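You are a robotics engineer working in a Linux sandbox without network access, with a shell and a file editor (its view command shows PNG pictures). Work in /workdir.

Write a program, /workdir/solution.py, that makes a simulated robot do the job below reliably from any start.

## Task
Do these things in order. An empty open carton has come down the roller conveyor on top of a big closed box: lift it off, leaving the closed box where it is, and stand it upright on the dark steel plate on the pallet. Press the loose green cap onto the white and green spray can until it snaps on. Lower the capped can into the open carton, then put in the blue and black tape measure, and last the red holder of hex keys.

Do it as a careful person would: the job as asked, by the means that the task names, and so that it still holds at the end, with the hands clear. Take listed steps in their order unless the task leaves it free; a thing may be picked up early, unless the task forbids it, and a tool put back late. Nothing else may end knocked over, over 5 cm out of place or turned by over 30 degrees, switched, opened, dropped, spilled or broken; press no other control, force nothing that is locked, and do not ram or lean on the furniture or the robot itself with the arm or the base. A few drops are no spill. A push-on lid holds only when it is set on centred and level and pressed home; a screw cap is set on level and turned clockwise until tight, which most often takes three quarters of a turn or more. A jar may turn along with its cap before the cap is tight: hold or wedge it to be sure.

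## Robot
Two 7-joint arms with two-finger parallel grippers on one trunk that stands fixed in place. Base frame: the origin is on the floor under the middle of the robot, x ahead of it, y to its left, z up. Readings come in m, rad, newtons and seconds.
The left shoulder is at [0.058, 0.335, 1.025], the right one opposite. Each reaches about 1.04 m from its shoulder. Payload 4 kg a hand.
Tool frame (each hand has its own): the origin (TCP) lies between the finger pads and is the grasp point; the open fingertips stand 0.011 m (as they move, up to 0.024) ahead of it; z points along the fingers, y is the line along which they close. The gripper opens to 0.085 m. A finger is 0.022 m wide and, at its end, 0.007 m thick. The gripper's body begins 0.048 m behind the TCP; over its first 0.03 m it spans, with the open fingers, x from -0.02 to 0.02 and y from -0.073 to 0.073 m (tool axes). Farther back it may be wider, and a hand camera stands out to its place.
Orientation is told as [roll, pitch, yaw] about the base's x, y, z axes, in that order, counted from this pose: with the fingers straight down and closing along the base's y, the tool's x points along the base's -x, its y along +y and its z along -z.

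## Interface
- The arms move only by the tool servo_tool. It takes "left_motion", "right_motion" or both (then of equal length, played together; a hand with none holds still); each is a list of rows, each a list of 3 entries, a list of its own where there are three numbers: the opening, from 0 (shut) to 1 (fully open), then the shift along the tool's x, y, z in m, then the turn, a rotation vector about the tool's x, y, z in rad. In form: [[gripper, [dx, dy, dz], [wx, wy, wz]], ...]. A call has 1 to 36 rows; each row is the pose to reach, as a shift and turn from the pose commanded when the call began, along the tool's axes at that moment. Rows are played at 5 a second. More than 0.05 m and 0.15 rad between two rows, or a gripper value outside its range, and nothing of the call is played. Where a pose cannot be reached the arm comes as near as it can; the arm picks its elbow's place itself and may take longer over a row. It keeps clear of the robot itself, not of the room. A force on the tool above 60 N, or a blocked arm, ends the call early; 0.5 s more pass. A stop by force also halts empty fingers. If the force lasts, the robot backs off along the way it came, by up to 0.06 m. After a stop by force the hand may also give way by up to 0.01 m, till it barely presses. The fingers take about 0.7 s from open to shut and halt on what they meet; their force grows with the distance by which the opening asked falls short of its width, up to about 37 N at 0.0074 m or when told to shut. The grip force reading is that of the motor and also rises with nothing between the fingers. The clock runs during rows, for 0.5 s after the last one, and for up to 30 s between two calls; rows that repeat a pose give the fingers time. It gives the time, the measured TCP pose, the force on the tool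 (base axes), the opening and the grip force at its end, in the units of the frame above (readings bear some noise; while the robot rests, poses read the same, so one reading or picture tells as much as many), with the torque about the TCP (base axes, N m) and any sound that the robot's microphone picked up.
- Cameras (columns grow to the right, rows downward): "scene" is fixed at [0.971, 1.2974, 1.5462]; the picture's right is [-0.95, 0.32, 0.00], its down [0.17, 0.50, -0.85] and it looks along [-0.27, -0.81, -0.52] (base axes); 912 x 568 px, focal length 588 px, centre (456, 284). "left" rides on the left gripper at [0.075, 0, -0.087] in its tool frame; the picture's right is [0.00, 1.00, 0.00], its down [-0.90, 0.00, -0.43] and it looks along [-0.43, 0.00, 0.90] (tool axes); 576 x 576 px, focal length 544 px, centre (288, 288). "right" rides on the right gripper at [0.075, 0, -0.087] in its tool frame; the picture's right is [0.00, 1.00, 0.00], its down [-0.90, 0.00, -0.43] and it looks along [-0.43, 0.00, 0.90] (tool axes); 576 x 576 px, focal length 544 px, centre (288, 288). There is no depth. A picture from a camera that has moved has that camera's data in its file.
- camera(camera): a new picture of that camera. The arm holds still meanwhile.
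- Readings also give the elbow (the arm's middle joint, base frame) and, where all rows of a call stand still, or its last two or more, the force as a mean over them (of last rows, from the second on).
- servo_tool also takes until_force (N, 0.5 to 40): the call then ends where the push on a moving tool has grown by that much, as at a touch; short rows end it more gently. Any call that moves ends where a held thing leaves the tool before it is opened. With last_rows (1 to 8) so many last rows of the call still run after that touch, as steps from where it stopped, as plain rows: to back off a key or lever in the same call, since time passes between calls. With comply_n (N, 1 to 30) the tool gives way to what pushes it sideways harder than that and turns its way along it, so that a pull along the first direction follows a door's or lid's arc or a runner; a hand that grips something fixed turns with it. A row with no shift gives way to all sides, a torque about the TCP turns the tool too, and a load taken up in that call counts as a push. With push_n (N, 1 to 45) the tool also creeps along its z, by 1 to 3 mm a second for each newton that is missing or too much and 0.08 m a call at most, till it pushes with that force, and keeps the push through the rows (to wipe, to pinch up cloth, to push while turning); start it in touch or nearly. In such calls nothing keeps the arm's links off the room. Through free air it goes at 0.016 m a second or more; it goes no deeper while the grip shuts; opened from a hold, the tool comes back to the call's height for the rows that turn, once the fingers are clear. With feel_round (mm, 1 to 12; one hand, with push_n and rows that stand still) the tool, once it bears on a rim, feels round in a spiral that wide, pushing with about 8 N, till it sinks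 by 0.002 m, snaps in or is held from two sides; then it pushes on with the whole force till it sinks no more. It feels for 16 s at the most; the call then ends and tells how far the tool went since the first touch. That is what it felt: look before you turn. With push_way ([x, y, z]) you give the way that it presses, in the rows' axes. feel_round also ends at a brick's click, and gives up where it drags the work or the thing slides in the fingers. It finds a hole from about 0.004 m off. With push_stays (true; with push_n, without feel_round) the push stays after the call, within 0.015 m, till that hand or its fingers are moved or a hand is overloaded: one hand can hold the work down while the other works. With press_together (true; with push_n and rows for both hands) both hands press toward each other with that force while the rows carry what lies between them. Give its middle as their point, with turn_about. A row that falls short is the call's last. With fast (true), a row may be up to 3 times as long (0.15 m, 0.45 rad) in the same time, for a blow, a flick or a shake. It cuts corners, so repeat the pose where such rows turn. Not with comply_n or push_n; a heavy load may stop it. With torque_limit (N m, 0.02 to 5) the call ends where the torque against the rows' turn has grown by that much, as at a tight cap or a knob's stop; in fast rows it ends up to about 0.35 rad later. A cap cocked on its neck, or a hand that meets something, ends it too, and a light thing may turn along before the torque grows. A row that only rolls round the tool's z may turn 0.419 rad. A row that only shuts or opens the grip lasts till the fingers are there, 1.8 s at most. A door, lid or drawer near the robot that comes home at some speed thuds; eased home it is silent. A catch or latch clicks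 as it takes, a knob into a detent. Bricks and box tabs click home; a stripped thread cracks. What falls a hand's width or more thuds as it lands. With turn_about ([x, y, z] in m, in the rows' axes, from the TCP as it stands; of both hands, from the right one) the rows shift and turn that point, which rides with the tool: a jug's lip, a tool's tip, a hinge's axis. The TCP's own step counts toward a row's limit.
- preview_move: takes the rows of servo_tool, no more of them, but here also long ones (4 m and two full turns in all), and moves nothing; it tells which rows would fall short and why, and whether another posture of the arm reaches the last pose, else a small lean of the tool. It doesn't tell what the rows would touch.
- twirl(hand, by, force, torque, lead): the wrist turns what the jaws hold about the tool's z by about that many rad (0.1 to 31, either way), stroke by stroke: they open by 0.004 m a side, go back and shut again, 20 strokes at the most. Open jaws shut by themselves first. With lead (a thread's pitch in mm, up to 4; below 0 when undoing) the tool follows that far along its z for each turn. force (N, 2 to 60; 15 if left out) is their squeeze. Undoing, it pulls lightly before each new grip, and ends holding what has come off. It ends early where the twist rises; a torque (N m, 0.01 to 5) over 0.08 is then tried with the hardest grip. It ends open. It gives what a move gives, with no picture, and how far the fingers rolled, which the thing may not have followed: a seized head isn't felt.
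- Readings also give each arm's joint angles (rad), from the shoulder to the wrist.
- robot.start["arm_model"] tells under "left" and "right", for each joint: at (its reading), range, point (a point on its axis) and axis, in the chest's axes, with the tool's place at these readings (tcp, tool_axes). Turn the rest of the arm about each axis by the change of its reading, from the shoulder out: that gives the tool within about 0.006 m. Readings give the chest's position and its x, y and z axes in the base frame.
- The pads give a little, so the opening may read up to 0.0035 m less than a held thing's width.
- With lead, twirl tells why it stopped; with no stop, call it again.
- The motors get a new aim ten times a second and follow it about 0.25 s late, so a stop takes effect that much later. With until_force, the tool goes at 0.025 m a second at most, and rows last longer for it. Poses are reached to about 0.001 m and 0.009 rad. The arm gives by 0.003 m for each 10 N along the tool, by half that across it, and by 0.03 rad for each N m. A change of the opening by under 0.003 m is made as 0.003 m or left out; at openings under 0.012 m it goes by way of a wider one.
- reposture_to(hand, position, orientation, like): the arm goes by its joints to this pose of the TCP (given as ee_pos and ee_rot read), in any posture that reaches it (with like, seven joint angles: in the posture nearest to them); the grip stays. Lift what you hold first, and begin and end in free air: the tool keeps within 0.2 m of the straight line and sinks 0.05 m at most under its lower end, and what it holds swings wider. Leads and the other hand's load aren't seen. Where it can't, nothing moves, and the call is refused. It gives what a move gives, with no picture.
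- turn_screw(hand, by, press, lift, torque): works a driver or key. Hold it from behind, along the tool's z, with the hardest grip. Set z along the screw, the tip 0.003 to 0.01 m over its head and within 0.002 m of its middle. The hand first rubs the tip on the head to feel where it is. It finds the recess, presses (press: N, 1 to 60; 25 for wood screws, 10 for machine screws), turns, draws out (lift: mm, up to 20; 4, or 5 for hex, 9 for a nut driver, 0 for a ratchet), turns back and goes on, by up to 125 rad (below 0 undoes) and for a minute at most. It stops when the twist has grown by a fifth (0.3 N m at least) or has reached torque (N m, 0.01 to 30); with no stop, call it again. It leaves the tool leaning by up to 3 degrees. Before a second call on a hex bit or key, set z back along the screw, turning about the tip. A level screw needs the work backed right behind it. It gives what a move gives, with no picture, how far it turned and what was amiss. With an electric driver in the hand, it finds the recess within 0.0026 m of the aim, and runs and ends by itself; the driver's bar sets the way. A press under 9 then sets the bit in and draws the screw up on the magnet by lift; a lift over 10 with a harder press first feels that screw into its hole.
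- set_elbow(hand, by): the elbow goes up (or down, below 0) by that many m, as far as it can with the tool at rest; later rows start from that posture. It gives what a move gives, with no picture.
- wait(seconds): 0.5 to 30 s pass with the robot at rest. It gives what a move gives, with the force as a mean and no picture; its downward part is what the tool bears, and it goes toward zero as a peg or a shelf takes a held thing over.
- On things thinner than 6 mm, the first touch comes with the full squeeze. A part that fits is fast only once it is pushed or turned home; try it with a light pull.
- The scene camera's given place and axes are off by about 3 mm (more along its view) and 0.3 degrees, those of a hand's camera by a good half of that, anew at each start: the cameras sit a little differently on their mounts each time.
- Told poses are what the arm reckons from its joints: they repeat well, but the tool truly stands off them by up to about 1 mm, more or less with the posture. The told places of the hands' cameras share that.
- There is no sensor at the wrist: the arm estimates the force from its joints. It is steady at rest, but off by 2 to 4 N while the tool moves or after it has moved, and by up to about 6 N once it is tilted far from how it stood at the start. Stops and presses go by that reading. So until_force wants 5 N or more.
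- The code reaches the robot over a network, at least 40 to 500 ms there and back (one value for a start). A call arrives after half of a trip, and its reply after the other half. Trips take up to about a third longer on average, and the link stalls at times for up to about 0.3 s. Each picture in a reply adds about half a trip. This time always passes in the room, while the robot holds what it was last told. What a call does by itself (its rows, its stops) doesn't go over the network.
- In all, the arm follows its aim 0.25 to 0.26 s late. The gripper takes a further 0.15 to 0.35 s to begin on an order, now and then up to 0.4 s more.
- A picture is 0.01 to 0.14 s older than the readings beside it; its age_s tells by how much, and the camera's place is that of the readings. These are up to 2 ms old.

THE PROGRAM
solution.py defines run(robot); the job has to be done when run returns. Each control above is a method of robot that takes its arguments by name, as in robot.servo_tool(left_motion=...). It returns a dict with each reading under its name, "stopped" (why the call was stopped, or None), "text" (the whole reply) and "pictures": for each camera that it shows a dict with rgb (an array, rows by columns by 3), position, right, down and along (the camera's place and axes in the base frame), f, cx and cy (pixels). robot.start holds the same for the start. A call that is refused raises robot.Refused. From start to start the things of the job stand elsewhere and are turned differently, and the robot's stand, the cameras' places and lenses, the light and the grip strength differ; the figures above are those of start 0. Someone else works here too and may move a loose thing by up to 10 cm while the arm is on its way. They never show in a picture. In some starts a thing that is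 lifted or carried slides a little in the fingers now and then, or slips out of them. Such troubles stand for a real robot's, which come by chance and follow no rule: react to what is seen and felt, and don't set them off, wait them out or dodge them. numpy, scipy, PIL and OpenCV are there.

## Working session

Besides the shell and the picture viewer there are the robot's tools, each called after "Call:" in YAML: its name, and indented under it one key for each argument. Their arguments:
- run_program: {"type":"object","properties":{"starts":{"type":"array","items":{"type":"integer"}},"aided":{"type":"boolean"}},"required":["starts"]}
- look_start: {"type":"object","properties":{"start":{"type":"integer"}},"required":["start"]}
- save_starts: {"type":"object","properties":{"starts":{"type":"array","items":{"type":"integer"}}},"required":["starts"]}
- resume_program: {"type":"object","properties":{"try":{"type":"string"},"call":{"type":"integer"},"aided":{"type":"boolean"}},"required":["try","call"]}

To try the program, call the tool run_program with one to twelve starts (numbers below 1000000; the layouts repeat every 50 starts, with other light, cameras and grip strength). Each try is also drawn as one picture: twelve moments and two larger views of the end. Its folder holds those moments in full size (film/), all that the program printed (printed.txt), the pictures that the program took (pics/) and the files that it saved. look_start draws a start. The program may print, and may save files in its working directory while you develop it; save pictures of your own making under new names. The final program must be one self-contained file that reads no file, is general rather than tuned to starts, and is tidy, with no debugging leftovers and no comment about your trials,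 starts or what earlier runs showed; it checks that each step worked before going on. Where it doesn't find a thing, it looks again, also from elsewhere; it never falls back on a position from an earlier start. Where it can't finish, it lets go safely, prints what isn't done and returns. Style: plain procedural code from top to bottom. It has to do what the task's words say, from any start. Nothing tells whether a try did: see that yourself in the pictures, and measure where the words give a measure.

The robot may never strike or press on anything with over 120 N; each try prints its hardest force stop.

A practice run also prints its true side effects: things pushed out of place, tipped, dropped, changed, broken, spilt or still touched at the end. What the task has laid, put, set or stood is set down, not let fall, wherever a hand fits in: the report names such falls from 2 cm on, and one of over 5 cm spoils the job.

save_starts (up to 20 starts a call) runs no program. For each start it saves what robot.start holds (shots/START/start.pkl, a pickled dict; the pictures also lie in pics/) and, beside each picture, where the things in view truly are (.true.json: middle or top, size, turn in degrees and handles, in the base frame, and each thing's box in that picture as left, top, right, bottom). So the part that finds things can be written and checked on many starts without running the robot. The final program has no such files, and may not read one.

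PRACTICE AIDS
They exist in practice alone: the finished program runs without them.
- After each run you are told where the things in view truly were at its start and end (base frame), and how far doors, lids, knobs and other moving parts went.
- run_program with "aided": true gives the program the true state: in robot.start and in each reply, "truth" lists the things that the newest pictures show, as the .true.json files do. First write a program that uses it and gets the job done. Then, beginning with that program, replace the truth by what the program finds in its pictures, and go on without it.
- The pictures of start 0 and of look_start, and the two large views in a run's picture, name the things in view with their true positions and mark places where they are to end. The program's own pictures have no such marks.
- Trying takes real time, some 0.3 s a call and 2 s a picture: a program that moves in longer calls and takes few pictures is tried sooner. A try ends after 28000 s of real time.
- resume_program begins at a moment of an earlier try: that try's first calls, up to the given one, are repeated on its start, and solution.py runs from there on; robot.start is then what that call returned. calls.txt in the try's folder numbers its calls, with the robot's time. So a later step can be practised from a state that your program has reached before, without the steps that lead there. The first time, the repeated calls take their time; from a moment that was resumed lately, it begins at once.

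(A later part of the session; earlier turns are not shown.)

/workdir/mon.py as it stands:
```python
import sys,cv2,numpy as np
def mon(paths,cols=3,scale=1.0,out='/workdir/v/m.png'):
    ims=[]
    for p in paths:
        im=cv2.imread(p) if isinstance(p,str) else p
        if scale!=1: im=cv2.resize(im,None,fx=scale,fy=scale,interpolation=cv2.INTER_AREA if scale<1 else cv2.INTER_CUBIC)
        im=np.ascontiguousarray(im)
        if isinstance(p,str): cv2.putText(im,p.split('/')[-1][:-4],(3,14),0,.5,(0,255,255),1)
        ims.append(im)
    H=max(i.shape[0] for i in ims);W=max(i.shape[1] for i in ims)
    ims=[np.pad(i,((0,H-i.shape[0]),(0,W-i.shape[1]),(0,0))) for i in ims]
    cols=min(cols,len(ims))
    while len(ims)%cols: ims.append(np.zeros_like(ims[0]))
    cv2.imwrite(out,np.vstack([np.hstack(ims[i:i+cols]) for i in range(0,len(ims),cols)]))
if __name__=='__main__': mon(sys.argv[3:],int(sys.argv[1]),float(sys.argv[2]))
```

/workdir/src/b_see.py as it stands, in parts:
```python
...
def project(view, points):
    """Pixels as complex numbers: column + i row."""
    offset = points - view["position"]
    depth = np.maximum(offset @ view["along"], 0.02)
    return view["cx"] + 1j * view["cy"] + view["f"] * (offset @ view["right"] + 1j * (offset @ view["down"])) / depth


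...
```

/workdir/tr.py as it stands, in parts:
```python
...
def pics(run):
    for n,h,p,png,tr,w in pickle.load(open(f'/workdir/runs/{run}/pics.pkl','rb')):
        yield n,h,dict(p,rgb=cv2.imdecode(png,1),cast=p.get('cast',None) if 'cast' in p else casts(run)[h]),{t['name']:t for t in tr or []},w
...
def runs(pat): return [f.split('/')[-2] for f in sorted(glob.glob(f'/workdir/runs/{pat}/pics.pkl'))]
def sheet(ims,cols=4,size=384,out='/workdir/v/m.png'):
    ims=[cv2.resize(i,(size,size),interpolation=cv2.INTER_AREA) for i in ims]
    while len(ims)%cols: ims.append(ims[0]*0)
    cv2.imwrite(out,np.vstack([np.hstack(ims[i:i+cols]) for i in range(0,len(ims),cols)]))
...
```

```bash
cd /workdir && cat src/c_plan.py
```

```text
# ---------------------------------------------------------------- planning

def hand_balls(opening):
    """Balls (x, y, z, radius) in the tool frame that cover the fingers, the gripper, its camera and the wrist."""
    half = opening / 2
    fingers = [[x, side * y, z, radius] for side in (1, -1) for x, y, z, radius in (
        (0.005, half + 0.004, 0.012, 0.007), (-0.005, half + 0.004, 0.012, 0.007), (0, half + 0.006, -0.008, 0.012),
        (0, half + 0.014, -0.032, 0.016), (0, 0.04 + 0.3 * half, -0.067, 0.021))]
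    body = [[0, 0, -0.07, 0.028], [0.078, 0, -0.098, 0.033]] + [[0, 0, z, 0.048] for z in (-0.12, -0.17, -0.22, -0.28)]
    return np.array(fingers + body)


def clearance(centres, radii, ignore):
    """Least gap between each set of balls and the known things, other than those to be ignored."""
    least = np.full(len(centres), 0.2)
    for name, pose in things.items():
        if name not in ignore:
            length, width, height = SIZES[name]
            corner = width / 2 if length == width else 0.0
            local = (centres - pose[:3]) @ yawed(pose[3])
            beyond = abs(local[..., :2]) - [length / 2 - corner, width / 2 - corner]
            gap = np.linalg.norm(np.maximum(beyond, 0), axis=-1) + np.minimum(beyond.max(-1), 0) - corner
            if name == "carton":
                gap = np.maximum(-gap - 0.006, gap - 0.024)
            least = np.minimum(least, (np.hypot(np.maximum(gap, 0), np.maximum(local[..., 2] - height, 0)) - radii).min(1))
    return least


def hold_height(name, tilt):
    """Height of the grasp point over the thing's foot."""
    length, width, height = SIZES[name]
    if name.startswith(("lying", "upturned")):
        return max(height / 2, 0.024)
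    return max(height - 0.02 + (0.016 * tilt if length == width else 0), 0.029)


def approach_opening(name):
    return min(SIZES[name][1] + 0.034, FULL_OPENING)


def way_in(name, poses, tilt, loaded):
    """The tool's axes and its points at a thing's poses, just before them and up in free air."""
    axes = tool_axes(poses[..., 3], tilt)
    goal = poses[..., :3] + hold_height(name, tilt) * UP
    free_height = state["plate"] + CARTON[2] + 0.035 + (hold_height(name, tilt) if loaded else 0.035)
    if loaded:
        ready = goal + np.where(in_carton(poses), free_height - goal[..., 2], 0.045)[..., None] * UP
    else:
        ready = goal - 0.075 * axes[..., 2]
    above = within_reach("right", ready + np.maximum(free_height - ready[..., 2:], 0) * UP, axes)
    return axes, goal, ready, above


def merit(name, poses, tilt, loaded, ignore=()):
    """How safely the right hand gets to a thing at each pose, with or without that thing: 1 at best, below 0 not at all."""
    axes, goal, ready, above = way_in(name, poses, tilt, loaded)
    length, width, _ = SIZES[name]
    balls = hand_balls(width + 0.014 if loaded else approach_opening(name))
    offsets, radii = balls[:, :3] @ axes.transpose(0, 2, 1), balls[:, 3]
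    if loaded:
        along = np.linspace(-1, 1, 5)[:, None] * max(length / 2 - 0.3 * width, 0) * (length != width)
        offsets = np.concatenate([offsets, along * flat(poses[:, 3])[:, None] + (width / 2 - hold_height(name, tilt)) * UP], 1)
        radii = np.append(radii, [width / 2] * 5)
    path = [start + share * (end - start) for start, end in ((goal, ready), (ready, above)) for share in (0, 0.33, 0.67)]
    gap = np.min([clearance(point[:, None] + offsets, radii, (name, *ignore)) for point in path], 0)
    comfort = np.min([ease("right", goal, axes), ease("right", ready, axes) + 0.2, ease("right", above, axes) + 0.6], 0)
    return np.minimum(comfort, (gap - 0.002 + 0.0015 * state["retries"]) / 0.013) - 0.03 * abs(wrap(poses[:, 3] - bearing("right", goal)))


def ways_to_hold(name, skew=0.0):
    """Offsets from a thing's pose to where the jaws may take it: square to its sides, or skewed and toward its near end."""
    length, width, _ = SIZES[name]
    if abs(length - width) < 0.01:
        return np.outer(np.arange(0, 2 * np.pi, np.pi / 12 if length == width else np.pi / 2), [0, 0, 0, 1])
    turn = skew if width < FULL_OPENING / 2 else skew / 6
    shift = np.sin(skew) * max(length - width, 0) / 2 * flat(things[name][3])
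    return np.array([[*-shift, turn], [*-shift, -turn], [*shift, np.pi + turn], [*shift, np.pi - turn]])


def in_carton(poses):
    if "carton" not in things:
        return np.zeros(poses.shape[:-1], bool)
    local = (poses[..., :3] - things["carton"][:3]) @ yawed(things["carton"][3])
    return (abs(local[..., :2]) < np.array(CARTON[:2]) / 2).all(-1)


def carton_places(name):
    """Poses on the carton's floor, and a liking for those that leave the most room for what is still to come."""
    carton = things["carton"]
    along, across, turn = np.mgrid[-0.105:0.106:0.0075, -0.0675:0.068:0.0075, 0:2 * np.pi:np.pi / 4].reshape(3, -1)
    points = carton[:3] + np.stack([along, across, 0 * along + 0.006], -1) @ yawed(carton[3]).T
    poses = np.column_stack([points, carton[3] + turn])
    packed = [pose for other, pose in things.items() if other not in (name, "carton") and in_carton(pose)]
    if len(packed) == 0:
        return poses, 30 * (abs(along) + abs(across))
    if len(packed) == 1:
        merits = merit("key holder", poses, 0.0, True, [name])
        offsets = poses[merits > merits.max() - 0.5, :3] - points[:, None]
        lengthwise = np.clip(np.sum(offsets * flat(poses[:, 3:]), -1, keepdims=True), -0.02, 0.02)
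        return poses, 70 * np.minimum(np.linalg.norm(offsets - lengthwise * flat(poses[:, 3:]), axis=-1).max(1), 0.09)
    return poses, 0 * along


def best_place(name, places, tilt, ignore=()):
    """The best of the places for a thing held at that tilt, and its merit."""
    poses, liking = places
    merits = merit(name, poses, tilt, True, ignore)
    best = np.argmax(np.where(merits >= merits.max() - 0.45 * abs(merits.max()), merits + liking, -np.inf))
    return poses[best], merits[best]


def best_hold(name, places, tilts, skews=(0,), ignore=()):
    """The hold and tool tilt that suit both the thing and a place for it, and the lesser of the two merits."""
    options = [(-1, None, 0, -1)]
    for tilt in np.radians(tilts):
        for skew in np.radians(skews):
            holds = ways_to_hold(name, skew)
            merits = np.minimum(merit(name, things[name] + holds, tilt, False), merit(name, things[name] + holds, tilt, True) + 0.3)
            if merits.max() > 0:
                worth = min(merits.max(), best_place(name, places, tilt, ignore)[1])
                options.append((worth * (1 - 0.7 * tilt) * (1 - skew), holds[merits.argmax()], tilt, worth))
    return max(options, key=lambda option: option[0])[1:]


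def cap_seats():
    return things["can"] + [0, 0, CAP_SEAT, 0] + ways_to_hold("can"), 0.0


def near_places(name):
    """Poses on bare steel within easy reach, and a liking for those close to where the thing is."""
    degrees, radius, turn = np.mgrid[-80:45:3.0, 0.5:0.71:0.025, -0.6:0.61:0.3].reshape(3, -1)
    poses = np.column_stack([around("right", degrees, radius, state["plate"]), np.radians(degrees) + turn])
    usable = (steel_margin(poses[:, :3]) > 0.05) & ~in_carton(poses) & (clearance(poses[:, None, :3], 0.08, [name]) > 0)
    return poses[usable], (-2 * apart(poses, things[name]) - 4 * abs(radius - 0.6) - 0.3 * abs(turn))[usable]


def steel_margin(points):
    """How far each point lies inside the bare part of the plate."""
    centre, margins = state["steel"]
    cells = np.clip(np.round((points - centre)[..., :2] / MAP_CELL).astype(int) + MAP_HALF, 0, 2 * MAP_HALF - 1)
    return margins[cells[..., 1], cells[..., 0]]


def wall_hold(hand, carton, tilt):
    """Tool pose astride the middle of a wall: the short one behind the carton's yaw, or the long one to its right."""
    heading, reach_in = (carton[..., 3] - np.pi / 2, CARTON[0] / 2) if hand == "left" else (carton[..., 3], CARTON[1] / 2)
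    depth = min(0.024, 0.048 * np.cos(tilt) - 0.02 * np.sin(tilt) - 0.01)
    return carton[..., :3] + (reach_in + 0.004) * flat(heading - np.pi / 2) + (CARTON[2] - depth) * UP, tool_axes(heading, tilt)


def carton_stand():
    """A pose for the carton on bare steel, clear of the other things and within easy reach."""
    degrees, radius, heading = np.mgrid[-85:40:2.0, 0.44:0.8:0.02, -np.pi:np.pi:np.pi / 18].reshape(3, -1)
    middles = around("right", degrees, radius, state["plate"])
    roomy = steel_margin(middles) > CARTON[1] / 2 + 0.02
    middles, radius, heading = middles[roomy], radius[roomy], heading[roomy]
    if len(middles) == 0:
        raise Mishap("There is no free place for the carton on the plate.")
    edge = np.array([[x, y, 0] for x in np.linspace(-1, 1, 7) for y in np.linspace(-1, 1, 5)]) * (np.array(CARTON) / 2 + 0.022)
    footprint = middles[:, None] + edge @ yawed(heading).transpose(0, 2, 1)
    poses = np.column_stack([middles, heading])
    point, axes = wall_hold("right", poses, RIGHT_WALL_TILT)
    margins = [ease("right", point, axes), ease("right", point + 0.2 * UP, axes) + 0.3,
               (steel_margin(footprint).min(1) - 0.025) / 0.03, (clearance(footprint, 0.0, ["carton"]) - 0.035) / 0.055]
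    worth = np.minimum(np.min(margins, 0), 1)
    best = np.argmax(worth - 4 * abs(radius - 0.54) * (worth > 0))
    if worth[best] <= 0:
        raise Mishap("There is no free place for the carton on the plate.")
    return poses[best]
```

```bash
cd /workdir && cat src/d_job.py; cat src/z_dev.py; cat src/z_drop.py
```

```text
# ---------------------------------------------------------------- keeping track of things

def look(hand):
    picture = state["robot"].camera(camera=hand)["pictures"][hand]
    return study(picture, state["cast"][hand], fingers_from=4 * state["reading"][hand + "_grip_width"] - 0.03)


def look_over(hand, target, distance):
    """Looks down at the target from that distance, past anything that the hand holds."""
    if not held[hand]:
        swing(hand, overlook(hand, target, distance))
        return look(hand)
    swing(hand, overlook(hand, target - 0.2 * distance * flat(bearing(hand, target)), distance))
    return beyond_load(look(hand))


def in_range(points):
    return apart(points, np.zeros(2)) < 1.4


def on_plate(points):
    """Which points lie on the seen part of the plate or close to it."""
    centre, margins = state["steel"]
    cells = np.argwhere(margins > 0)[:, ::-1] - MAP_HALF
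    corners = cv2.convexHull(np.vstack([cells, [0, 0]]).astype(np.int32))[:, 0] * MAP_CELL + centre[:2]
    ways = flat(np.linspace(0, 2 * np.pi, 36))[:, :2].T
    return (points[:, :2] @ ways < (corners @ ways).max(0) + 0.1).all(1)


def notice(views, *names):
    """Looks in the views for a thing on the plate, in any of the named states; stores and gives the one that fits."""
    sightings = [(name, view, *detect(view, name, [state["plate"]], on_plate)) for name in names for view in views]
    name, view, pose, fit = max(sightings, key=lambda sighting: sighting[3] / GOOD_FIT[sighting[0]])
    if fit < GOOD_FIT[name]:
        return None
    if name in ("cap", "upturned cap"):
        name = "upturned cap" if is_hollow(view, pose) else "cap"
    forget(*names)
    things[name] = pose
    return name


def forget(*names):
    for name in names:
        things.pop(name, None)


def refit(views, name, pose, least, rise=0.0):
    """The thing's pose, refined close to the given one even where much of it is out of sight; None if it isn't there."""
    length, width, _ = SIZES[name]
    spread = np.array([0.004, 0.004, rise, 0.03 * (length != width)])
    poses, _ = polish(views, name, np.tile(pose, (3, 1)), spread, 0.002, least, 6)
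    poses, fits = polish(views, name, poses, spread / 3, 0.001, least)
    return poses[fits.argmax()] if fits.max() >= 0.75 * GOOD_FIT[name] else None


def find(*names):
    """Looks for a thing where it last was and then all over the plate, checks from close by, and gives its state."""
    targets = [things[name][:3] for name in names if name in things]
    targets += [around("right", degrees, radius, state["plate"]) for degrees, radius in NEAR_LOOKS + SURVEY_LOOKS + FAR_LOOKS]
    for target in targets:
        name = notice([look_over("right", target + 0.05 * UP, 0.5)], *names)
        if name and notice([look_over("right", things[name][:3] + SIZES[name][2] * UP, 0.35)], *names):
            return next(name for name in names if name in things)
    raise Mishap(f"The {names[0]} is nowhere to be seen.")


def survey():
    """Finds the plate's height, its bare part, the things on it and a place for the carton."""
    views, pose, fit = [], None, 0.0
    for degrees, radius in SURVEY_LOOKS + NEAR_LOOKS + FAR_LOOKS:
        views.append(look_over("right", around("right", degrees, radius, PLATE_HEIGHTS.mean()), 0.63))
        pose, fit = max((pose, fit), detect(views[-1], "cap", PLATE_HEIGHTS, in_range), key=lambda sighting: sighting[1])
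        if fit >= GOOD_FIT["cap"] and len(views) >= len(SURVEY_LOOKS):
            break
    else:
        raise Mishap("The cap is nowhere to be seen.")
    things["cap"], state["plate"] = pose, pose[2]
    state["steel"] = pose[:3].copy(), bare_steel(views, pose[:3])
    for name in ("key holder", "tape", "can"):
        if not notice(views, name):
            find(name)
    state["stand"] = carton_stand()


def set_plate_height(height):
    state["plate"] = height
    for pose in things.values():
        pose[2] = height


# ---------------------------------------------------------------- the carton

def drawn_back(hand, pose, distance):
    point, axes = pose
    return within_reach(hand, point - distance * axes[:, 2], axes), axes


def rest_pose(hand, degrees):
    return around(hand, degrees, 0.46, 1.2), tool_axes(np.radians(degrees), 0.1)


def park(hand):
    """Opens the hand, draws it off a carton wall that it may be on and takes it to its own side."""
    rest = rest_pose(hand, 45 if hand == "left" else -45)
    grip(hand, 0.06)
    if tool_pose(hand)[0][2] < 1.15:
        move(hand, drawn_back(hand, tool_pose(hand), 0.1), speed=0.6)
    if not is_at(hand, rest):
        swing(hand, rest)


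def find_carton():
    """Finds the carton in two views from different places."""
    top = CARTON_HEIGHTS.mean() + CARTON[2]
    looks = [(hand, around(hand, degrees, radius, top)) for hand, spots in (("left", CARTON_LOOKS), ("right", SURVEY_LOOKS))
             for degrees, radius in spots]
    if "carton" in things:
        looks.insert(0, ("left" if things["carton"][1] > 0.1 else "right", things["carton"][:3] * LEVEL + top * UP))
    for hand, target in looks:
        views, poses = [], []
        for distance in (0.58, 0.48, 0.55):
            views.append(look_over(hand, target, distance))
            pose, fit = detect(views[-1], "carton", CARTON_HEIGHTS, in_range)
            if fit < GOOD_FIT["carton"]:
                break
            poses.append(pose)
            target = pose[:3] + CARTON[2] * UP
            if len(views) > 1:
                trials, _ = polish(views[-2:], "carton", np.repeat(poses, 6, 0), [0.006, 0.006, 0.025, 0.03], 0.003, rounds=8)
                trials, fits = polish(views[-2:], "carton", trials, [0.002, 0.002, 0.005, 0.01], 0.001)
                fits *= trials[:, 2] > CARTON_HEIGHTS[0] - 0.015
                if fits.max() >= GOOD_FIT["carton"]:
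                    things["carton"] = trials[fits.argmax()]
                    return
    raise Mishap("The carton is not to be seen standing upright.")


def close_on_wall(hand, carton, tilt, rise):
    """Looks at the wall from close by, slides the open fingers down over it and shuts them."""
    move(hand, drawn_back(hand, wall_hold(hand, carton, tilt), 0.13))
    carton = refit([look(hand)], "carton", carton, 0.12, rise)
    if carton is None:
        raise Mishap("The carton is no longer where it was.")
    point, axes = wall_hold(hand, carton, tilt)
    move(hand, drawn_back(hand, (point, axes), 0.065), speed=0.6)
    stopped = slide(hand, point - tool_pose(hand)[0], until_force=8)
    if (stopped and np.linalg.norm(point - tool_pose(hand)[0]) > 0.012) or not 0.004 < grip(hand, 0) < 0.03:
        park(hand)
        raise Mishap(f"The {hand} hand missed the carton's wall.")
    held[hand] = "carton"
    state["wall tilt"] = tilt


def lift_carton():
    """Lifts the carton: off the closed box with the left hand, or with the right hand where it has come down on the plate."""
    find_carton()
    hand, tilts = ("left", np.radians([30, 34, 38, 42])) if things["carton"][2] > state["plate"] + 0.04 else ("right", [RIGHT_WALL_TILT])
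    park("left" if hand == "right" else "right")
    options = []
    for carton in (things["carton"], things["carton"] + [0, 0, 0, np.pi]):
        for tilt in tilts:
            point, axes = wall_hold(hand, carton, tilt)
            options.append((min(ease(hand, point, axes), 0.4) - 0.1 * tilt - 3 * apart(point, SHOULDER[hand]), carton, tilt))
    _, carton, tilt = max(options, key=lambda option: option[0])
    swing(hand, drawn_back(hand, wall_hold(hand, carton, tilt), 0.2))
    close_on_wall(hand, carton, tilt, 0.0)
    point, axes = tool_pose(hand)
    clear = point + 0.03 * UP + 0.01 * flat(carton[3] - np.pi / 2)
    raised = clear + 0.18 * UP + 0.02 * flat(carton[3] - np.pi / 2) - np.outer(np.arange(0, 0.3, 0.02), flat(bearing(hand, point)))
    raised = raised[np.argmax(np.minimum(ease(hand, raised, np.tile(axes, (len(raised), 1, 1))), 0.2))]
    state["way back"][hand] = [(raised, axes), (clear, axes)]
    move(hand, (clear, axes), speed=0.3)
    move(hand, (raised, axes), speed=0.6)


def hand_over():
    """The left hand brings the carton before the chest, where the right hand takes it by a long wall."""
    tilt = state["wall tilt"]
    carton = np.append(HANDOVER + (state["plate"] + CARRY_HEIGHT) * UP, 0.0)
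    meeting = wall_hold("left", carton, tilt)
    if not is_at("left", meeting):
        way = (around("left", -10, 0.4, tool_pose("left")[0][2]), tool_axes(np.radians(-70), tilt))
        state["way back"]["left"].insert(0, way)
        move("left", way, meeting, speed=0.7)
    grip("right", 0.07)
    close_on_wall("right", carton, RIGHT_WALL_TILT, 0.003)


def move_carton():
    """Takes the carton off the closed box and stands it on the plate."""
    if not any(held.values()):
        park("left")
        park("right")
        lift_carton()
    if not held["right"]:
        hand_over()
    point, axes = wall_hold("right", state["stand"], RIGHT_WALL_TILT)
    state["way back"]["right"] = [(point + CARRY_HEIGHT * UP, axes), (point + 0.05 * UP, axes)]
    park("left")
    move("right", *state["way back"]["right"], speed=0.7)
    if not lower("right", point[2]):
        move("right", state["way back"]["right"][0], speed=0.6)
        raise Mishap("The carton did not come to rest on the plate.")
    things["carton"] = state["stand"].copy()
    grip("right", 0.06)
    move("right", drawn_back("right", tool_pose("right"), 0.1), speed=0.6)
    check_carton()


def check_carton():
    """Makes sure that the carton stands upright on the plate, and gives the view of it."""
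    rise()
    for distance in (0.45, 0.55):
        view = look_over("right", things["carton"][:3] + CARTON[2] * UP, distance)
        if notice([view], "carton"):
            return view
    raise Mishap("The carton does not stand upright on the plate.")


# ---------------------------------------------------------------- the things on the plate

def rise():
    """Takes the right hand straight up until it and its load are over everything on the plate; an empty hand opens."""
    point, axes = tool_pose("right")
    height = state["plate"] + CARTON[2] + 0.035 + (hold_height(held["right"], 0) if held["right"] else 0.035)
    if point[2] < height - 0.006:
        move("right", (within_reach("right", point * LEVEL + height * UP, axes), axes), speed=0.7)
    if not held["right"]:
        grip("right", FULL_OPENING)


def come_close(name, hold, tilt):
    """Brings the open hand before a thing, making sure from high up and from close by that it is still there."""
    planned = things[name].copy()
    for close in (False, True):
        axes, _, ready, above = way_in(name, things[name] + hold, tilt, False)
        move("right", (ready if close else above, axes))
        pose = refit([look("right")], name, things[name], 0.6, rise=0.002 * (close and name == "cap"))
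        if pose is None or apart(pose, planned) > 0.02:
            raise Mishap(f"The {name} is no longer where it was.")
        things[name] = pose


def take(name, hold, tilt):
    """Picks a thing up and lifts it over everything on the plate."""
    length, width, _ = SIZES[name]
    skew = abs(np.sin(hold[3])) * (length != width)
    grip("right", FULL_OPENING if skew > 0.1 else approach_opening(name))
    come_close(name, hold, tilt)
    if name == "cap":
        set_plate_height(things[name][2])
    axes, goal, ready, _ = way_in(name, things[name] + hold, tilt, False)
    move("right", (ready, axes))
    stopped = slide("right", goal - tool_pose("right")[0], until_force=8)
    if stopped and np.linalg.norm(goal - tool_pose("right")[0]) > 0.008:
        raise Mishap(f"The fingers met something on their way to the {name}.")
    closed_on = grip("right", CAP_GRIP if name.endswith("cap") else 0)
    if not -0.011 < closed_on - width < 0.012 + 0.03 * skew or name == "capped can" and not state["cap on"]:
        grip("right", approach_opening(name))
        raise Mishap(f"The fingers did not close well on the {name}.")
    held["right"], state["tilt"] = name, tilt
    axes, goal, _, above = way_in(name, things[name] + hold, tilt, True)
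    state["way back"]["right"] = [(above, axes), (goal + 0.045 * UP, axes)]
    move("right", (goal + 0.045 * UP, axes), speed=0.4)
    move("right", (above, axes), speed=0.7)


def set_down(name, places):
    """Lowers the held thing onto the best of the places until it rests there, and lets go."""
    pose, worth = best_place(name, places, state["tilt"])
    if worth <= 0:
        raise Mishap(f"There is no room for the {name}.")
    axes, goal, ready, above = way_in(name, pose, state["tilt"], True)
    move("right", (above, axes), (ready, axes), speed=0.7)
    if not lower("right", goal[2]):
        raise Mishap(f"The {name} did not come to rest where it should.")
    grip("right", state["reading"]["right_grip_width"] + 0.014)
    things[name] = pose
    move("right", (ready, axes), (above, axes), speed=0.6)
    grip("right", FULL_OPENING)


def tip_cap(name):
    """Gives a fallen cap a quarter turn by changing the hand's lean while it holds it, or first takes it where that can be done."""
    hold, tilt, worth = best_hold(name, near_places(name), [np.degrees(TIPPING_TILT)])
    if worth > 0.1:
        take(name, hold, tilt)
        tipped = "cap" if name == "lying cap" else "lying cap"
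        things[tipped] = things.pop(name)
        name = held["right"] = tipped
        state["tilt"] -= np.pi / 2
    else:
        take(name, *nearer_hold(name))
    poses, liking = near_places(name)
    roomy = merit(name, poses, TIPPING_TILT, False) > 0.5
    set_down(name, (poses, liking + 10 * roomy))


def seat_cap():
    """Sets the cap on the can, aiming by a view that shows them both."""
    if not held["right"]:
        hold, tilt, worth = best_hold("cap", cap_seats(), TILTS, ignore=["can"])
        if worth <= 0:
            raise Mishap("There is no way to bring the cap to the can.")
        take("cap", hold, tilt)
    tilt = state["tilt"]
    axes = tool_axes(best_place("cap", cap_seats(), tilt, ["can"])[0][3], tilt)
    lookout = things["can"][:3] + SIZES["can"][2] * UP - axes @ [0.042 - 0.01 * tilt, 0, 0.11 + 0.06 * tilt]
    move("right", (within_reach("right", lookout, axes), axes), speed=0.8)
    view = look("right")
    cap = refit([view], "cap", np.append(tool_pose("right")[0] - hold_height("cap", tilt) * UP, 0), 0.25, rise=0.002)
    if cap is None:
        put_back("right")
        raise Mishap("The cap does not sit right in the fingers.")
    can = refit([beyond_load(view)], "can", things["can"], 0.6)
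    if can is None:
        raise Mishap("The can is no longer where it was.")
    home = tool_pose("right")[0] + can[:3] + CAP_SEAT * UP - cap[:3]
    move("right", (home + 0.05 * UP, axes), speed=0.6)
    if slide("right", home + 0.018 * UP - tool_pose("right")[0], until_force=7):
        raise Mishap("The cap met the can too early.")
    slide("right", home - 0.003 * UP - tool_pose("right")[0], step=0.002, until_force=6)
    grip("right", FULL_OPENING)
    forget("cap", "can")
    things["capped can"] = can
    rise()


def press_cap():
    """Presses on the middle of the seated cap with the fingertips until it snaps."""
    hold, tilt, worth = best_hold("capped can", (things["capped can"] + ways_to_hold("capped can"), 0.0), TILTS)
    if worth <= 0:
        raise Mishap("The cap on the can is out of reach.")
    come_close("capped can", hold, tilt)
    grip("right", 0.03)
    axes = tool_pose("right")[1]
    fingertip = axes @ [-0.011 * (tilt > 0), 0, 0.024]
    top = things["capped can"][:3] + SIZES["capped can"][2] * UP
    move("right", (top - fingertip + 0.018 * UP, axes), speed=0.5)
    for force in (16, 24, 34):
        touched = slide("right", -0.054 * UP, step=0.0015, until_force=force)
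        if not touched or state["cap on"]:
            break
    top_height = (tool_pose("right")[0] + fingertip)[2]
    if not touched or not state["cap on"] or abs(top_height - top[2]) > 0.012:
        raise Mishap("The cap did not snap on.")
    set_plate_height(top_height - SIZES["capped can"][2])


def cap_can():
    """Sets the cap on the can and presses it home, unless it is on already."""
    if state["cap on"]:
        return
    rise()
    if held["right"] and (held["right"] != "cap" or state["tilt"] < 0):
        set_down(held["right"], near_places(held["right"]))
    if state["retries"] and find("can", "capped can") == "capped can":
        forget(*CAP_STATES)
    elif state["retries"] and not held["right"]:
        for _ in range(6):
            name = find(*CAP_STATES)
            if name == "cap":
                break
            tip_cap(name)
        else:
            raise Mishap("The cap does not stand upright.")
    if "can" in things:
        seat_cap()
    press_cap()


def nearer_hold(name):
    """The hold and tool tilt for bringing a thing to a free place within easy reach."""
    hold, tilt, worth = best_hold(name, near_places(name), TILTS[:2] + FAR_TILTS, SKEWS)
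    if worth <= 0:
        raise Mishap(f"The {name} is out of reach.")
    return hold, tilt


def pack(*names):
    """Puts a thing, in whichever of the named states it is, into the carton; a far one is first brought nearer."""
    cap_can()
    rise()
    if state["retries"] and not held["right"]:
        check_carton()
    name = held["right"] or (find(*names) if state["retries"] else names[0])
    for _ in range(3):
        if not held["right"]:
            fell, inside = state.pop("fell", False), in_carton(things[name])
            if inside and not fell:
                return
            hold, tilt, worth = best_hold(name, carton_places(name), TILTS)
            if inside and worth <= 0:
                return
            state["fetching"] = worth <= 0 or worth < 0.25 and apart(things[name], SHOULDER["right"]) > 0.68 and not inside
            take(name, *(nearer_hold(name) if state["fetching"] else (hold, tilt)))
        if state["fetching"]:
            set_down(name, near_places(name))
            name = find(*names)
        else:
            set_down(name, carton_places(name))
            name = notice([check_carton()], *names) or find(*names)
    if not in_carton(things[name]):
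        raise Mishap(f"The {name} is not in the carton.")


# ---------------------------------------------------------------- the job

def put_back(hand):
    """Sets what the hand holds down where it came from, or else on what lies under it."""
    try:
        move(hand, *state["way back"][hand], speed=0.6)
    except Mishap as mishap:
        print(mishap)
    if held[hand] and slide(hand, -0.3 * UP, step=0.003, until_force=6):
        grip(hand, min(state["reading"][hand + "_grip_width"] + 0.04, FULL_OPENING))


def clear_hands():
    """Lets go of everything safely and takes both hands out of the way."""
    for hand in SHOULDER:
        if held[hand]:
            if hand == "right":
                rise()
            put_back(hand)
        if not held[hand]:
            if hand == "right" and "plate" in state:
                rise()
            park(hand)


def free_arms():
    """Turns both wrists away from their stops, with the left hand out of the right one's way."""
    move("left", rest_pose("left", 25))
    move("right", rest_pose("right", 10))


def attempt(step, *arguments):
    """Does a step, taking it up again after each mishap; tells whether it was done."""
    for state["retries"] in range(ATTEMPTS):
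        try:
            step(*arguments)
            return True
        except (Mishap, state["robot"].Refused) as mishap:
            print(mishap)
    return False


def run(robot):
    state.clear()
    things.clear()
    held.update(left=None, right=None)
    state.update({"robot": robot, "reading": robot.start, "cap on": False, "way back": {},
                  "opening": {hand: FULL_OPENING for hand in SHOULDER},
                  "cast": {hand: colour_cast(robot.start["pictures"][hand]) for hand in SHOULDER}})
    steps = [("freeing the arms", free_arms), ("looking over the plate", survey), ("moving the carton", move_carton),
             ("capping the can", cap_can), ("packing the can", pack, "capped can", "lying can"),
             ("packing the tape measure", pack, "tape", "lying tape"), ("packing the hex keys", pack, "key holder")]
    for number, (_, step, *arguments) in enumerate(steps):
        if not attempt(step, *arguments):
            attempt(clear_hands)
            print("Not done:", ", ".join(entry[0] for entry in steps[number:]))
            return
    print("All done.")


# ---- development logging
import pickle as _pk, traceback as _tb
_NM={'cap':'lid','lying cap':'lid','upturned cap':'lid','can':'chain lube can','capped can':'chain lube can','tape':'tape measure','key holder':'hex key set','lying can':'chain lube can','lying tape':'tape measure','carton':'open cardboard box'}
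_T={}; _PICS=[]
def _log(*a):
    open('log.txt','a').write('%6.1f '%state['reading'].get('time',0)+' '.join(str(np.round(x,3)) if isinstance(x,(np.ndarray,float,np.floating)) else str(x) for x in a)+'\n')
def _err(name,pose):
    t=_T.get(_NM[name])
    if pose is None or t is None: return ''
    z=t['foot_top_z'][0]; return 'err %s yaw %.0f tilt %s'%(np.round((pose[:3]-[*t['centre'][:2],z])*1000,1),np.degrees(wrap(2*(pose[3]-np.radians(t['yaw']))))/2*(SIZES[name][0]!=SIZES[name][1]),t.get('tilt'))
class _Robot:
    def __init__(s,r): s.r=r; s.start=r.start; s.Refused=r.Refused; s.n=0
    def __getattr__(s,k):
        def f(**kw):
            try: r=getattr(s.r,k)(**kw)
            except s.r.Refused as e: _log('REFUSED',k,e); raise
            s.n+=1
            if k=='camera':
                _T.clear(); _T.update({t['name']:t for t in r.get('truth',[])}); p=r['pictures'][kw['camera']]
                _PICS.append((s.n,kw['camera'],dict({a:b for a,b in p.items() if a!='rgb'},cast=state['cast'][kw['camera']]),cv2.imencode('.png',p['rgb'])[1],r.get('truth'),state['reading'][kw['camera']+'_grip_width']))
                _log('#%d'%s.n,'PIC',kw['camera'])
            else:
                h=kw.get('hand') or ('left' if 'left_motion' in kw else 'right'); state['reading']=r
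                _log('#%d'%s.n,k[:5],h[0],len(kw.get(h+'_motion',[])),np.array(r[h+'_ee_pos']),'w%.4f/%.0f'%(r[h+'_grip_width'],r[h+'_finger_force']),'F',np.round(r[h+'_contact_force']),'q',np.round(r[h+'_joint angles'],1),r.get('heard') or '',r['stopped'] or '')
            return r
        return f
_detect,_polish,_refit,_run,_best_hold,_best_place,_attempt=detect,polish,refit,run,best_hold,best_place,attempt
def detect(view,name,heights,allowed):
    pose,fit=_detect(view,name,heights,allowed)
    if pose is not None: _log('   detect',name,'%.2f'%fit,pose,_err(name,pose))
    return pose,fit
def polish(*a,**k):
    r=_polish(*a,**k); state['_last']=(r[0][r[1].argmax()],r[1].max()); return r
def refit(views,name,*a,**k):
    r=_refit(views,name,*a,**k); pose,fit=state['_last']; _log('   refit',name,'%.2f'%fit,pose,_err(name,pose)); return r
def best_hold(name,*a,**k):
    r=_best_hold(name,*a,**k); _log('   hold',name,r[0],'tilt %.0f worth %.2f'%(np.degrees(r[1]),r[2])); return r
def attempt(step,*a):
    _log('STEP',step.__name__,*a); return _attempt(step,*a)
_Mishap=Mishap
_sph=set_plate_height
def set_plate_height(h): _log('   plate err %.1f'%((h-.728)*1000)); _sph(h)
class Mishap(_Mishap):
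    def __init__(s,m): super().__init__(m); _log('MISHAP',m)
def run(robot):
    try: _run(_Robot(robot))
    except Exception: print(_tb.format_exc()[-600:]); _log(_tb.format_exc())
    _pk.dump(_PICS,open('pics.pkl','wb'))cat: src/z_drop.py: No such file or directory
```

```bash
cd /workdir && ls && cat z_drop.py && cat ed.py && cat tr.py && cat ev.sh sl.sh ml.sh && cat tv2.py && cat t9.py
```

```text
build.sh
cal.py
cal2.py
ed.py
ev.sh
exp1.py
exp2.py
exp3.py
exp4.py
lib.py
ml.sh
mon.py
mot.py
pics
runs
shots
sl.sh
solution.py
src
src_v1
src_v2
start0
t1.py
t2.py
t3.py
t4.py
t5.py
t6.py
t7.py
t8.py
t9.py
tab.py
tm.py
tp.py
tp2.py
tr.py
ts.py
tv.py
tv2.py
v
x1.py
z_drop.py


# ---- forced drops
_DROPS={'cap':1,'capped can':1,'tape':1,'key holder':1}
_command=command
_D={}
def command(control,**kw):
    mover="left" if "left_motion" in kw else "right"
    if not _D:
        _D['rng']=np.random.default_rng(int(state['robot'].start['pictures']['scene']['rgb'].sum())%100000+_SEED); _D['left']=dict(_DROPS); _D['count']=None
    name=held[mover]
    if name is None: _D['count']=None
    if control=='servo_tool' and name and _D['left'].get(name,0)>0 and (name!='carton' or (mover=='right' and not held['left'])):
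        rows=kw[mover+'_motion']
        if _D['count'] is None: _D['count']=int(_D['rng'].integers(*{'cap':(5,20),'carton':(2,40)}.get(name,(5,30))))
        if 'until_force' in kw: _D['count']=0
        if _D['count']<len(rows):
            k=_D['count']; rows=rows[:k]+[[1.0,r[1],r[2]] for r in rows[k:k+3]]
            _D['left'][name]-=1; kw.pop('until_force',None); kw[mover+'_motion']=rows
            r=state['reading']=state['robot'].servo_tool(**kw); state['robot'].wait(seconds=1.0)
            sound=str(r.get('heard')); state['cap on']=state['cap on'] and 'pop' not in sound
            held[mover],state['fell']=None,True; things[name][:2]=tool_pose(mover)[0][:2]; state['opening'][mover]=FULL_OPENING
            raise Mishap('FORCED DROP of the '+name)
        _D['count']-=len(rows)
    return _command(control,**kw)
_SEED=0
A,B,C,D,Z=['/workdir/src/'+x+'.py' for x in('a_base','b_see','c_plan','d_job','z_dev')]
def sub(f,a,b,n=1):
    s=open(f).read(); assert s.count(a)>=1,(f,a)
    if n: assert s.count(a)==n,(f,a,s.count(a))
    open(f,'w').write(s.replace(a,b))
def func(f,name,new):
    import re
    s=open(f).read(); a=s.index('\ndef %s('%name)+1; m=re.search(r'\n\n\n(?=\S)',s[a:]); b=a+m.start()+1 if m else len(s)
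    open(f,'w').write(s[:a]+new.lstrip('\n')+s[b:] if new else s[:a]+s[b+2:])
import sys,time,glob,pickle
from lib import *
from mon import mon
exec(''.join(open('/workdir/src/'+f).read() for f in('a_base.py','b_see.py','c_plan.py','d_job.py')))
NM={'cap':'lid','lying cap':'lid','upturned cap':'lid','can':'chain lube can','capped can':'chain lube can','tape':'tape measure','key holder':'hex key set','lying can':'chain lube can','lying tape':'tape measure','carton':'open cardboard box'}
import functools
@functools.lru_cache(None)
def casts(run):
    S=pickle.load(open('/workdir/shots/%d/start.pkl'%int(run.split('start')[1]),'rb')); return {h:colour_cast(S['pictures'][h]) for h in SHOULDER}
def pics(run):
    for n,h,p,png,tr,w in pickle.load(open(f'/workdir/runs/{run}/pics.pkl','rb')):
        yield n,h,dict(p,rgb=cv2.imdecode(png,1),cast=p.get('cast',None) if 'cast' in p else casts(run)[h]),{t['name']:t for t in tr or []},w
def pic(run,k): return next(x for x in pics(run) if x[0]==k)
def view(p,w): return study(p,p['cast'],4*w-.03)
def tp(T,n): t=T[NM[n]]; return np.array([*t['centre'][:2],t['foot_top_z'][0],np.radians(t['yaw'])])
def draw(v,n,pose,im=None,col=(0,255,255)):
    im=v['rgb'][:,:,::-1].copy() if im is None else im
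    for o in LOOKS[n][0]:
        for p in silhouette(v,o,pose[None])[0][0]:
            if abs(p)<3000: cv2.circle(im,(int(p.real),int(p.imag)),2,col,-1)
    return im
def runs(pat): return [f.split('/')[-2] for f in sorted(glob.glob(f'/workdir/runs/{pat}/pics.pkl'))]
def sheet(ims,cols=4,size=384,out='/workdir/v/m.png'):
    ims=[cv2.resize(i,(size,size),interpolation=cv2.INTER_AREA) for i in ims]
    while len(ims)%cols: ims.append(ims[0]*0)
    cv2.imwrite(out,np.vstack([np.hstack(ims[i:i+cols]) for i in range(0,len(ims),cols)]))
def show(run,ks,cols=4,size=384):
    sheet([cv2.putText(p['rgb'][:,:,::-1].copy(),str(n),(5,25),0,.8,(0,255,255),2) for n,h,p,T,w in pics(run) if n in ks],cols,size)
#!/bin/sh
# events: ev.sh run [from]
echo "== $1"; sed -e 's/  */ /g' -e 's/\[ /[/g' -e 's/ \]/]/g' runs/$1/log.txt | awk -v a=${2:-100} -v b=${3:-9999} '$1>=a && $1<=b' | grep -E "MISHAP|detect|hold |REFUSED|pop" | grep -v "detect carton" | sed -e 's/detect //' -e 's/ \[[^]]*\] err/ err/' -e 's/MISHAP/!!/' | uniq -f1 | cut -c1-110
#!/bin/sh
# short log: sl.sh run from to
sed -e 's/  */ /g' -e 's/\[ /[/g' -e 's/ \]/]/g' -e 's/ q \[[^]]*\]//' -e 's/(the readings.*//' -e 's/; the commanded.*//' -e 's/stopped in row/row/' runs/$1/log.txt | grep -v PIC | awk -v a=${2:-0} -v b=${3:-9999} '$1>=a && $1<=b' | cut -c1-${4:-125}
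#!/bin/sh
# lines before the first N mishaps
echo "== $1"; sed -e 's/  */ /g' -e 's/\[ /[/g' -e 's/ \]/]/g' -e 's/(the readings.*//' -e 's/; the commanded.*//' -e 's/stopped in row/row/' runs/$1/log.txt | grep -v PIC | grep -m ${3:-1} -B ${2:-4} MISHAP | cut -c1-150
from tr import *
import multiprocessing as mp
cv2.setNumThreads(1)
names=sys.argv[2].split(',')
def job(run):
    out=[]
    for n,h,p,T,w in pics(run):
        if p['position'][2]<1.15 or w<.055: continue
        v=None
        for k in names:
            if (h=='left')!=(k=='carton') or (k=='carton' and p['position'][2]<1.33): continue
            if k in('can','cap') and n>30: continue
            v=v or view(p,w)
            H=CARTON_HEIGHTS if k=='carton' else [.728]
            t0=time.time(); pose,fit=detect(v,k,H,lambda f:apart(f,SHOULDER[h])<1.1); dt=time.time()-t0
            t=tp(T,k) if NM[k] in T else None
            vis=0 if t is None else lookup(v['clear'],silhouette(v,LOOKS[k][0][0],t[None])[0]).mean()
            err=9 if t is None or pose is None else np.linalg.norm(pose[:3]-t[:3])
            out.append((k,run,n,fit,err,vis,dt))
    return out
with mp.Pool() as P: R=sum(P.map(job,runs(sys.argv[1])),[])
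for k in names:
    r=[x for x in R if x[0]==k]; tol=.02
    good=np.array([x[3] for x in r if x[4]<tol and x[5]>.8]); bad=sorted([(round(x[3],2),x[1][2:],x[2],round(x[4],3),round(x[5],1)) for x in r if x[4]>=tol])[::-1]
    miss=[(x[1][2:],x[2],round(x[3],2)) for x in r if x[5]>.95 and (x[4]>=tol or x[3]<GOOD_FIT[k])]
    print(k,len(r),'t%.1f'%np.mean([x[6] for x in r]),'good',len(good),np.round(np.percentile(good,[0,2,10,50]),2),'\n  false',*bad[:7],'\n  miss',len(miss),*miss[:8])
from tr import *
import multiprocessing as mp
cv2.setNumThreads(1)
box=LOOKS['key holder'][0][0]
def plate(y,t=.005,L=.105,z0=.004,z1=.025): return np.vstack([rectangle(L,t,z0),rectangle(L,t,z1)])+[0,y,0]
OPT={'box':[box],'box+pl':[box,plate(.015),plate(-.015)],'box+pl2':[box,plate(.0145,.006,.102,.002,.027),plate(-.0145,.006,.102,.002,.027)],'box+pl3':[box,plate(.0155,.005,.104,.006,.027),plate(-.0155,.005,.104,.006,.027)]}
def job(r):
    out=[]; rng=np.random.default_rng(1)
    for n,h,p,T,w in pics(r):
        t=T.get('hex key set')
        if t and h=='right' and w>.06 and t['foot_top_z'][0]<.74:
            pose=tp(T,'key holder')
            if abs(project(p,pose[:3])-288-230j)<170 and np.linalg.norm(pose[:3]-p['position'])<.56:
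                v=view(p,w); d=np.append(rng.normal(size=2)*.002,[0,0]); row=[]
                for k,o in OPT.items():
                    LOOKS['key holder']=(o,{'red':.25})
                    q,f=polish([v],'key holder',np.tile(pose+d,(3,1)),[.004,.004,0,.03],.002,.6,6); q,f=polish([v],'key holder',q,[.0013,.0013,0,.01],.001,.6)
                    row.append([f.max(),*((q[f.argmax(),:3]-pose[:3])@yawed(pose[3]))[:2]*1000])
                out.append(row)
    return out
with mp.Pool() as P: R=np.array(sum(P.map(job,runs('02[45]*')+runs('018*')),[]))
R=R[R[:,0,0]>.25]; print(len(R))
for i,k in enumerate(OPT): print(k,'fit',np.percentile(R[:,i,0],[0,10,50]).round(2),'along',np.percentile(R[:,i,1],[0,10,50,90,100]).round(1),'across',np.percentile(abs(R[:,i,2]),[50,90,100]).round(1))
```

```bash
cd /workdir && cat > t10.py <<'E'
from tr import *
L=[]
for r in runs('0[12][0-9]*'):
    try:
        for n,h,p,T,w in pics(r):
            t=T.get('tape measure')
            if t and h=='right' and w>.06 and t['foot_top_z'][1]-t['foot_top_z'][0]<.045 and t['foot_top_z'][0]<.75:
                px=project(p,np.array(t['centre']))
                if abs(px-288-250j)<230: L.append((r,n,p,t,w,px))
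    except Exception as e: print(r,e)
print(len(L)); 
for r,n,p,t,w,px in L: print(r,n,np.round(t['centre'],3),t['yaw'],t.get('tilt'),round(np.linalg.norm(p['position']-t['centre']),2))
pickle.dump(L,open('v/lt.pkl','wb'))
E
python3 t10.py
```

```text
45
025_start2 137 [ 0.647 -0.551  0.744] 174.0 90 0.54
025_start2 141 [ 0.647 -0.551  0.744] 174.0 90 0.54
025_start2 145 [ 0.647 -0.551  0.744] 174.0 90 0.53
025_start2 149 [ 0.647 -0.551  0.744] 174.0 90 0.54
025_start2 153 [ 0.647 -0.551  0.744] 174.0 90 0.54
025_start20 180 [ 0.368 -0.734  0.75 ] -93.0 90 0.62
025_start20 182 [ 0.368 -0.734  0.75 ] -93.0 90 0.54
025_start20 197 [ 0.368 -0.734  0.75 ] -93.0 90 0.62
025_start20 219 [ 0.368 -0.734  0.75 ] -93.0 90 0.62
025_start23 137 [ 0.765 -0.487  0.744] 160.0 90 0.54
025_start23 139 [ 0.765 -0.487  0.744] 160.0 90 0.34
025_start23 141 [ 0.765 -0.487  0.744] 160.0 90 0.19
025_start23 156 [ 0.31  -0.859  0.75 ] 90.0 90 0.61
025_start23 172 [ 0.31  -0.859  0.75 ] 90.0 90 0.61
025_start23 174 [ 0.31  -0.859  0.75 ] 90.0 90 0.52
025_start23 188 [ 0.31  -0.859  0.75 ] 90.0 90 0.61
025_start23 190 [ 0.31  -0.859  0.75 ] 90.0 90 0.52
025_start23 210 [ 0.31  -0.859  0.75 ] 90.0 90 0.61
026_start25 199 [ 0.464 -0.947  0.744] 118.0 90 0.64
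026_start25 201 [ 0.464 -0.947  0.744] 118.0 90 0.55
026_start25 203 [ 0.464 -0.947  0.744] 118.0 90 0.37
026_start25 205 [ 0.464 -0.947  0.744] 118.0 90 0.64
026_start25 207 [ 0.464 -0.947  0.744] 118.0 90 0.53
026_start25 209 [ 0.464 -0.947  0.744] 118.0 90 0.37
026_start25 211 [ 0.464 -0.947  0.744] 118.0 90 0.64
026_start25 213 [ 0.464 -0.947  0.744] 118.0 90 0.53
026_start25 215 [ 0.464 -0.947  0.744] 118.0 90 0.37
026_start25 217 [ 0.464 -0.947  0.744] 118.0 90 0.64
026_start25 219 [ 0.464 -0.947  0.744] 118.0 90 0.53
026_start25 221 [ 0.464 -0.947  0.744] 118.0 90 0.37
026_start25 223 [ 0.464 -0.947  0.744] 118.0 90 0.64
026_start25 225 [ 0.464 -0.947  0.744] 118.0 90 0.53
026_start25 227 [ 0.464 -0.947  0.744] 118.0 90 0.37
026_start31 216 [ 0.527 -0.911  0.744] -167.0 90 0.65
026_start31 218 [ 0.527 -0.911  0.744] -167.0 90 0.56
026_start31 220 [ 0.527 -0.911  0.744] -167.0 90 0.37
026_start31 223 [ 0.527 -0.911  0.744] -167.0 90 0.34
026_start31 225 [ 0.527 -0.911  0.744] -167.0 90 0.21
026_start31 237 [ 0.541 -0.939  0.744] -163.0 90 0.54
026_start31 239 [ 0.541 -0.939  0.744] -163.0 90 0.37
026_start31 241 [ 0.541 -0.939  0.744] -163.0 90 0.34
026_start31 243 [ 0.541 -0.939  0.744] -163.0 90 0.19
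026_start31 257 [ 0.242 -0.881  0.75 ] 134.0 90 0.61
026_start31 271 [ 0.242 -0.881  0.75 ] 134.0 90 0.61
026_start31 311 [ 0.243 -0.882  0.75 ] 134.0 90 0.61
```

```bash
cd /workdir && cat > t11.py <<'E'
from tr import *
L=pickle.load(open('v/lt.pkl','rb'))
ims=[]
want=[('025_start23',139),('025_start23',141),('026_start25',203),('026_start31',220),('026_start31',225),('026_start31',243),('025_start20',182),('025_start23',174)]
for r,n,p,t,w,px in L:
    if (r,n) in want:
        d=np.linalg.norm(p['position']-t['centre']); s=int(.06*p['f']/d)
        im=cv2.copyMakeBorder(p['rgb'][:,:,::-1],300,300,300,300,0)
        ims.append(im[int(px.imag)+300-s:int(px.imag)+300+s,int(px.real)+300-s:int(px.real)+300+s].copy())
sheet(ims,4,300)
E
python3 t11.py
```

```text
(no output)
```

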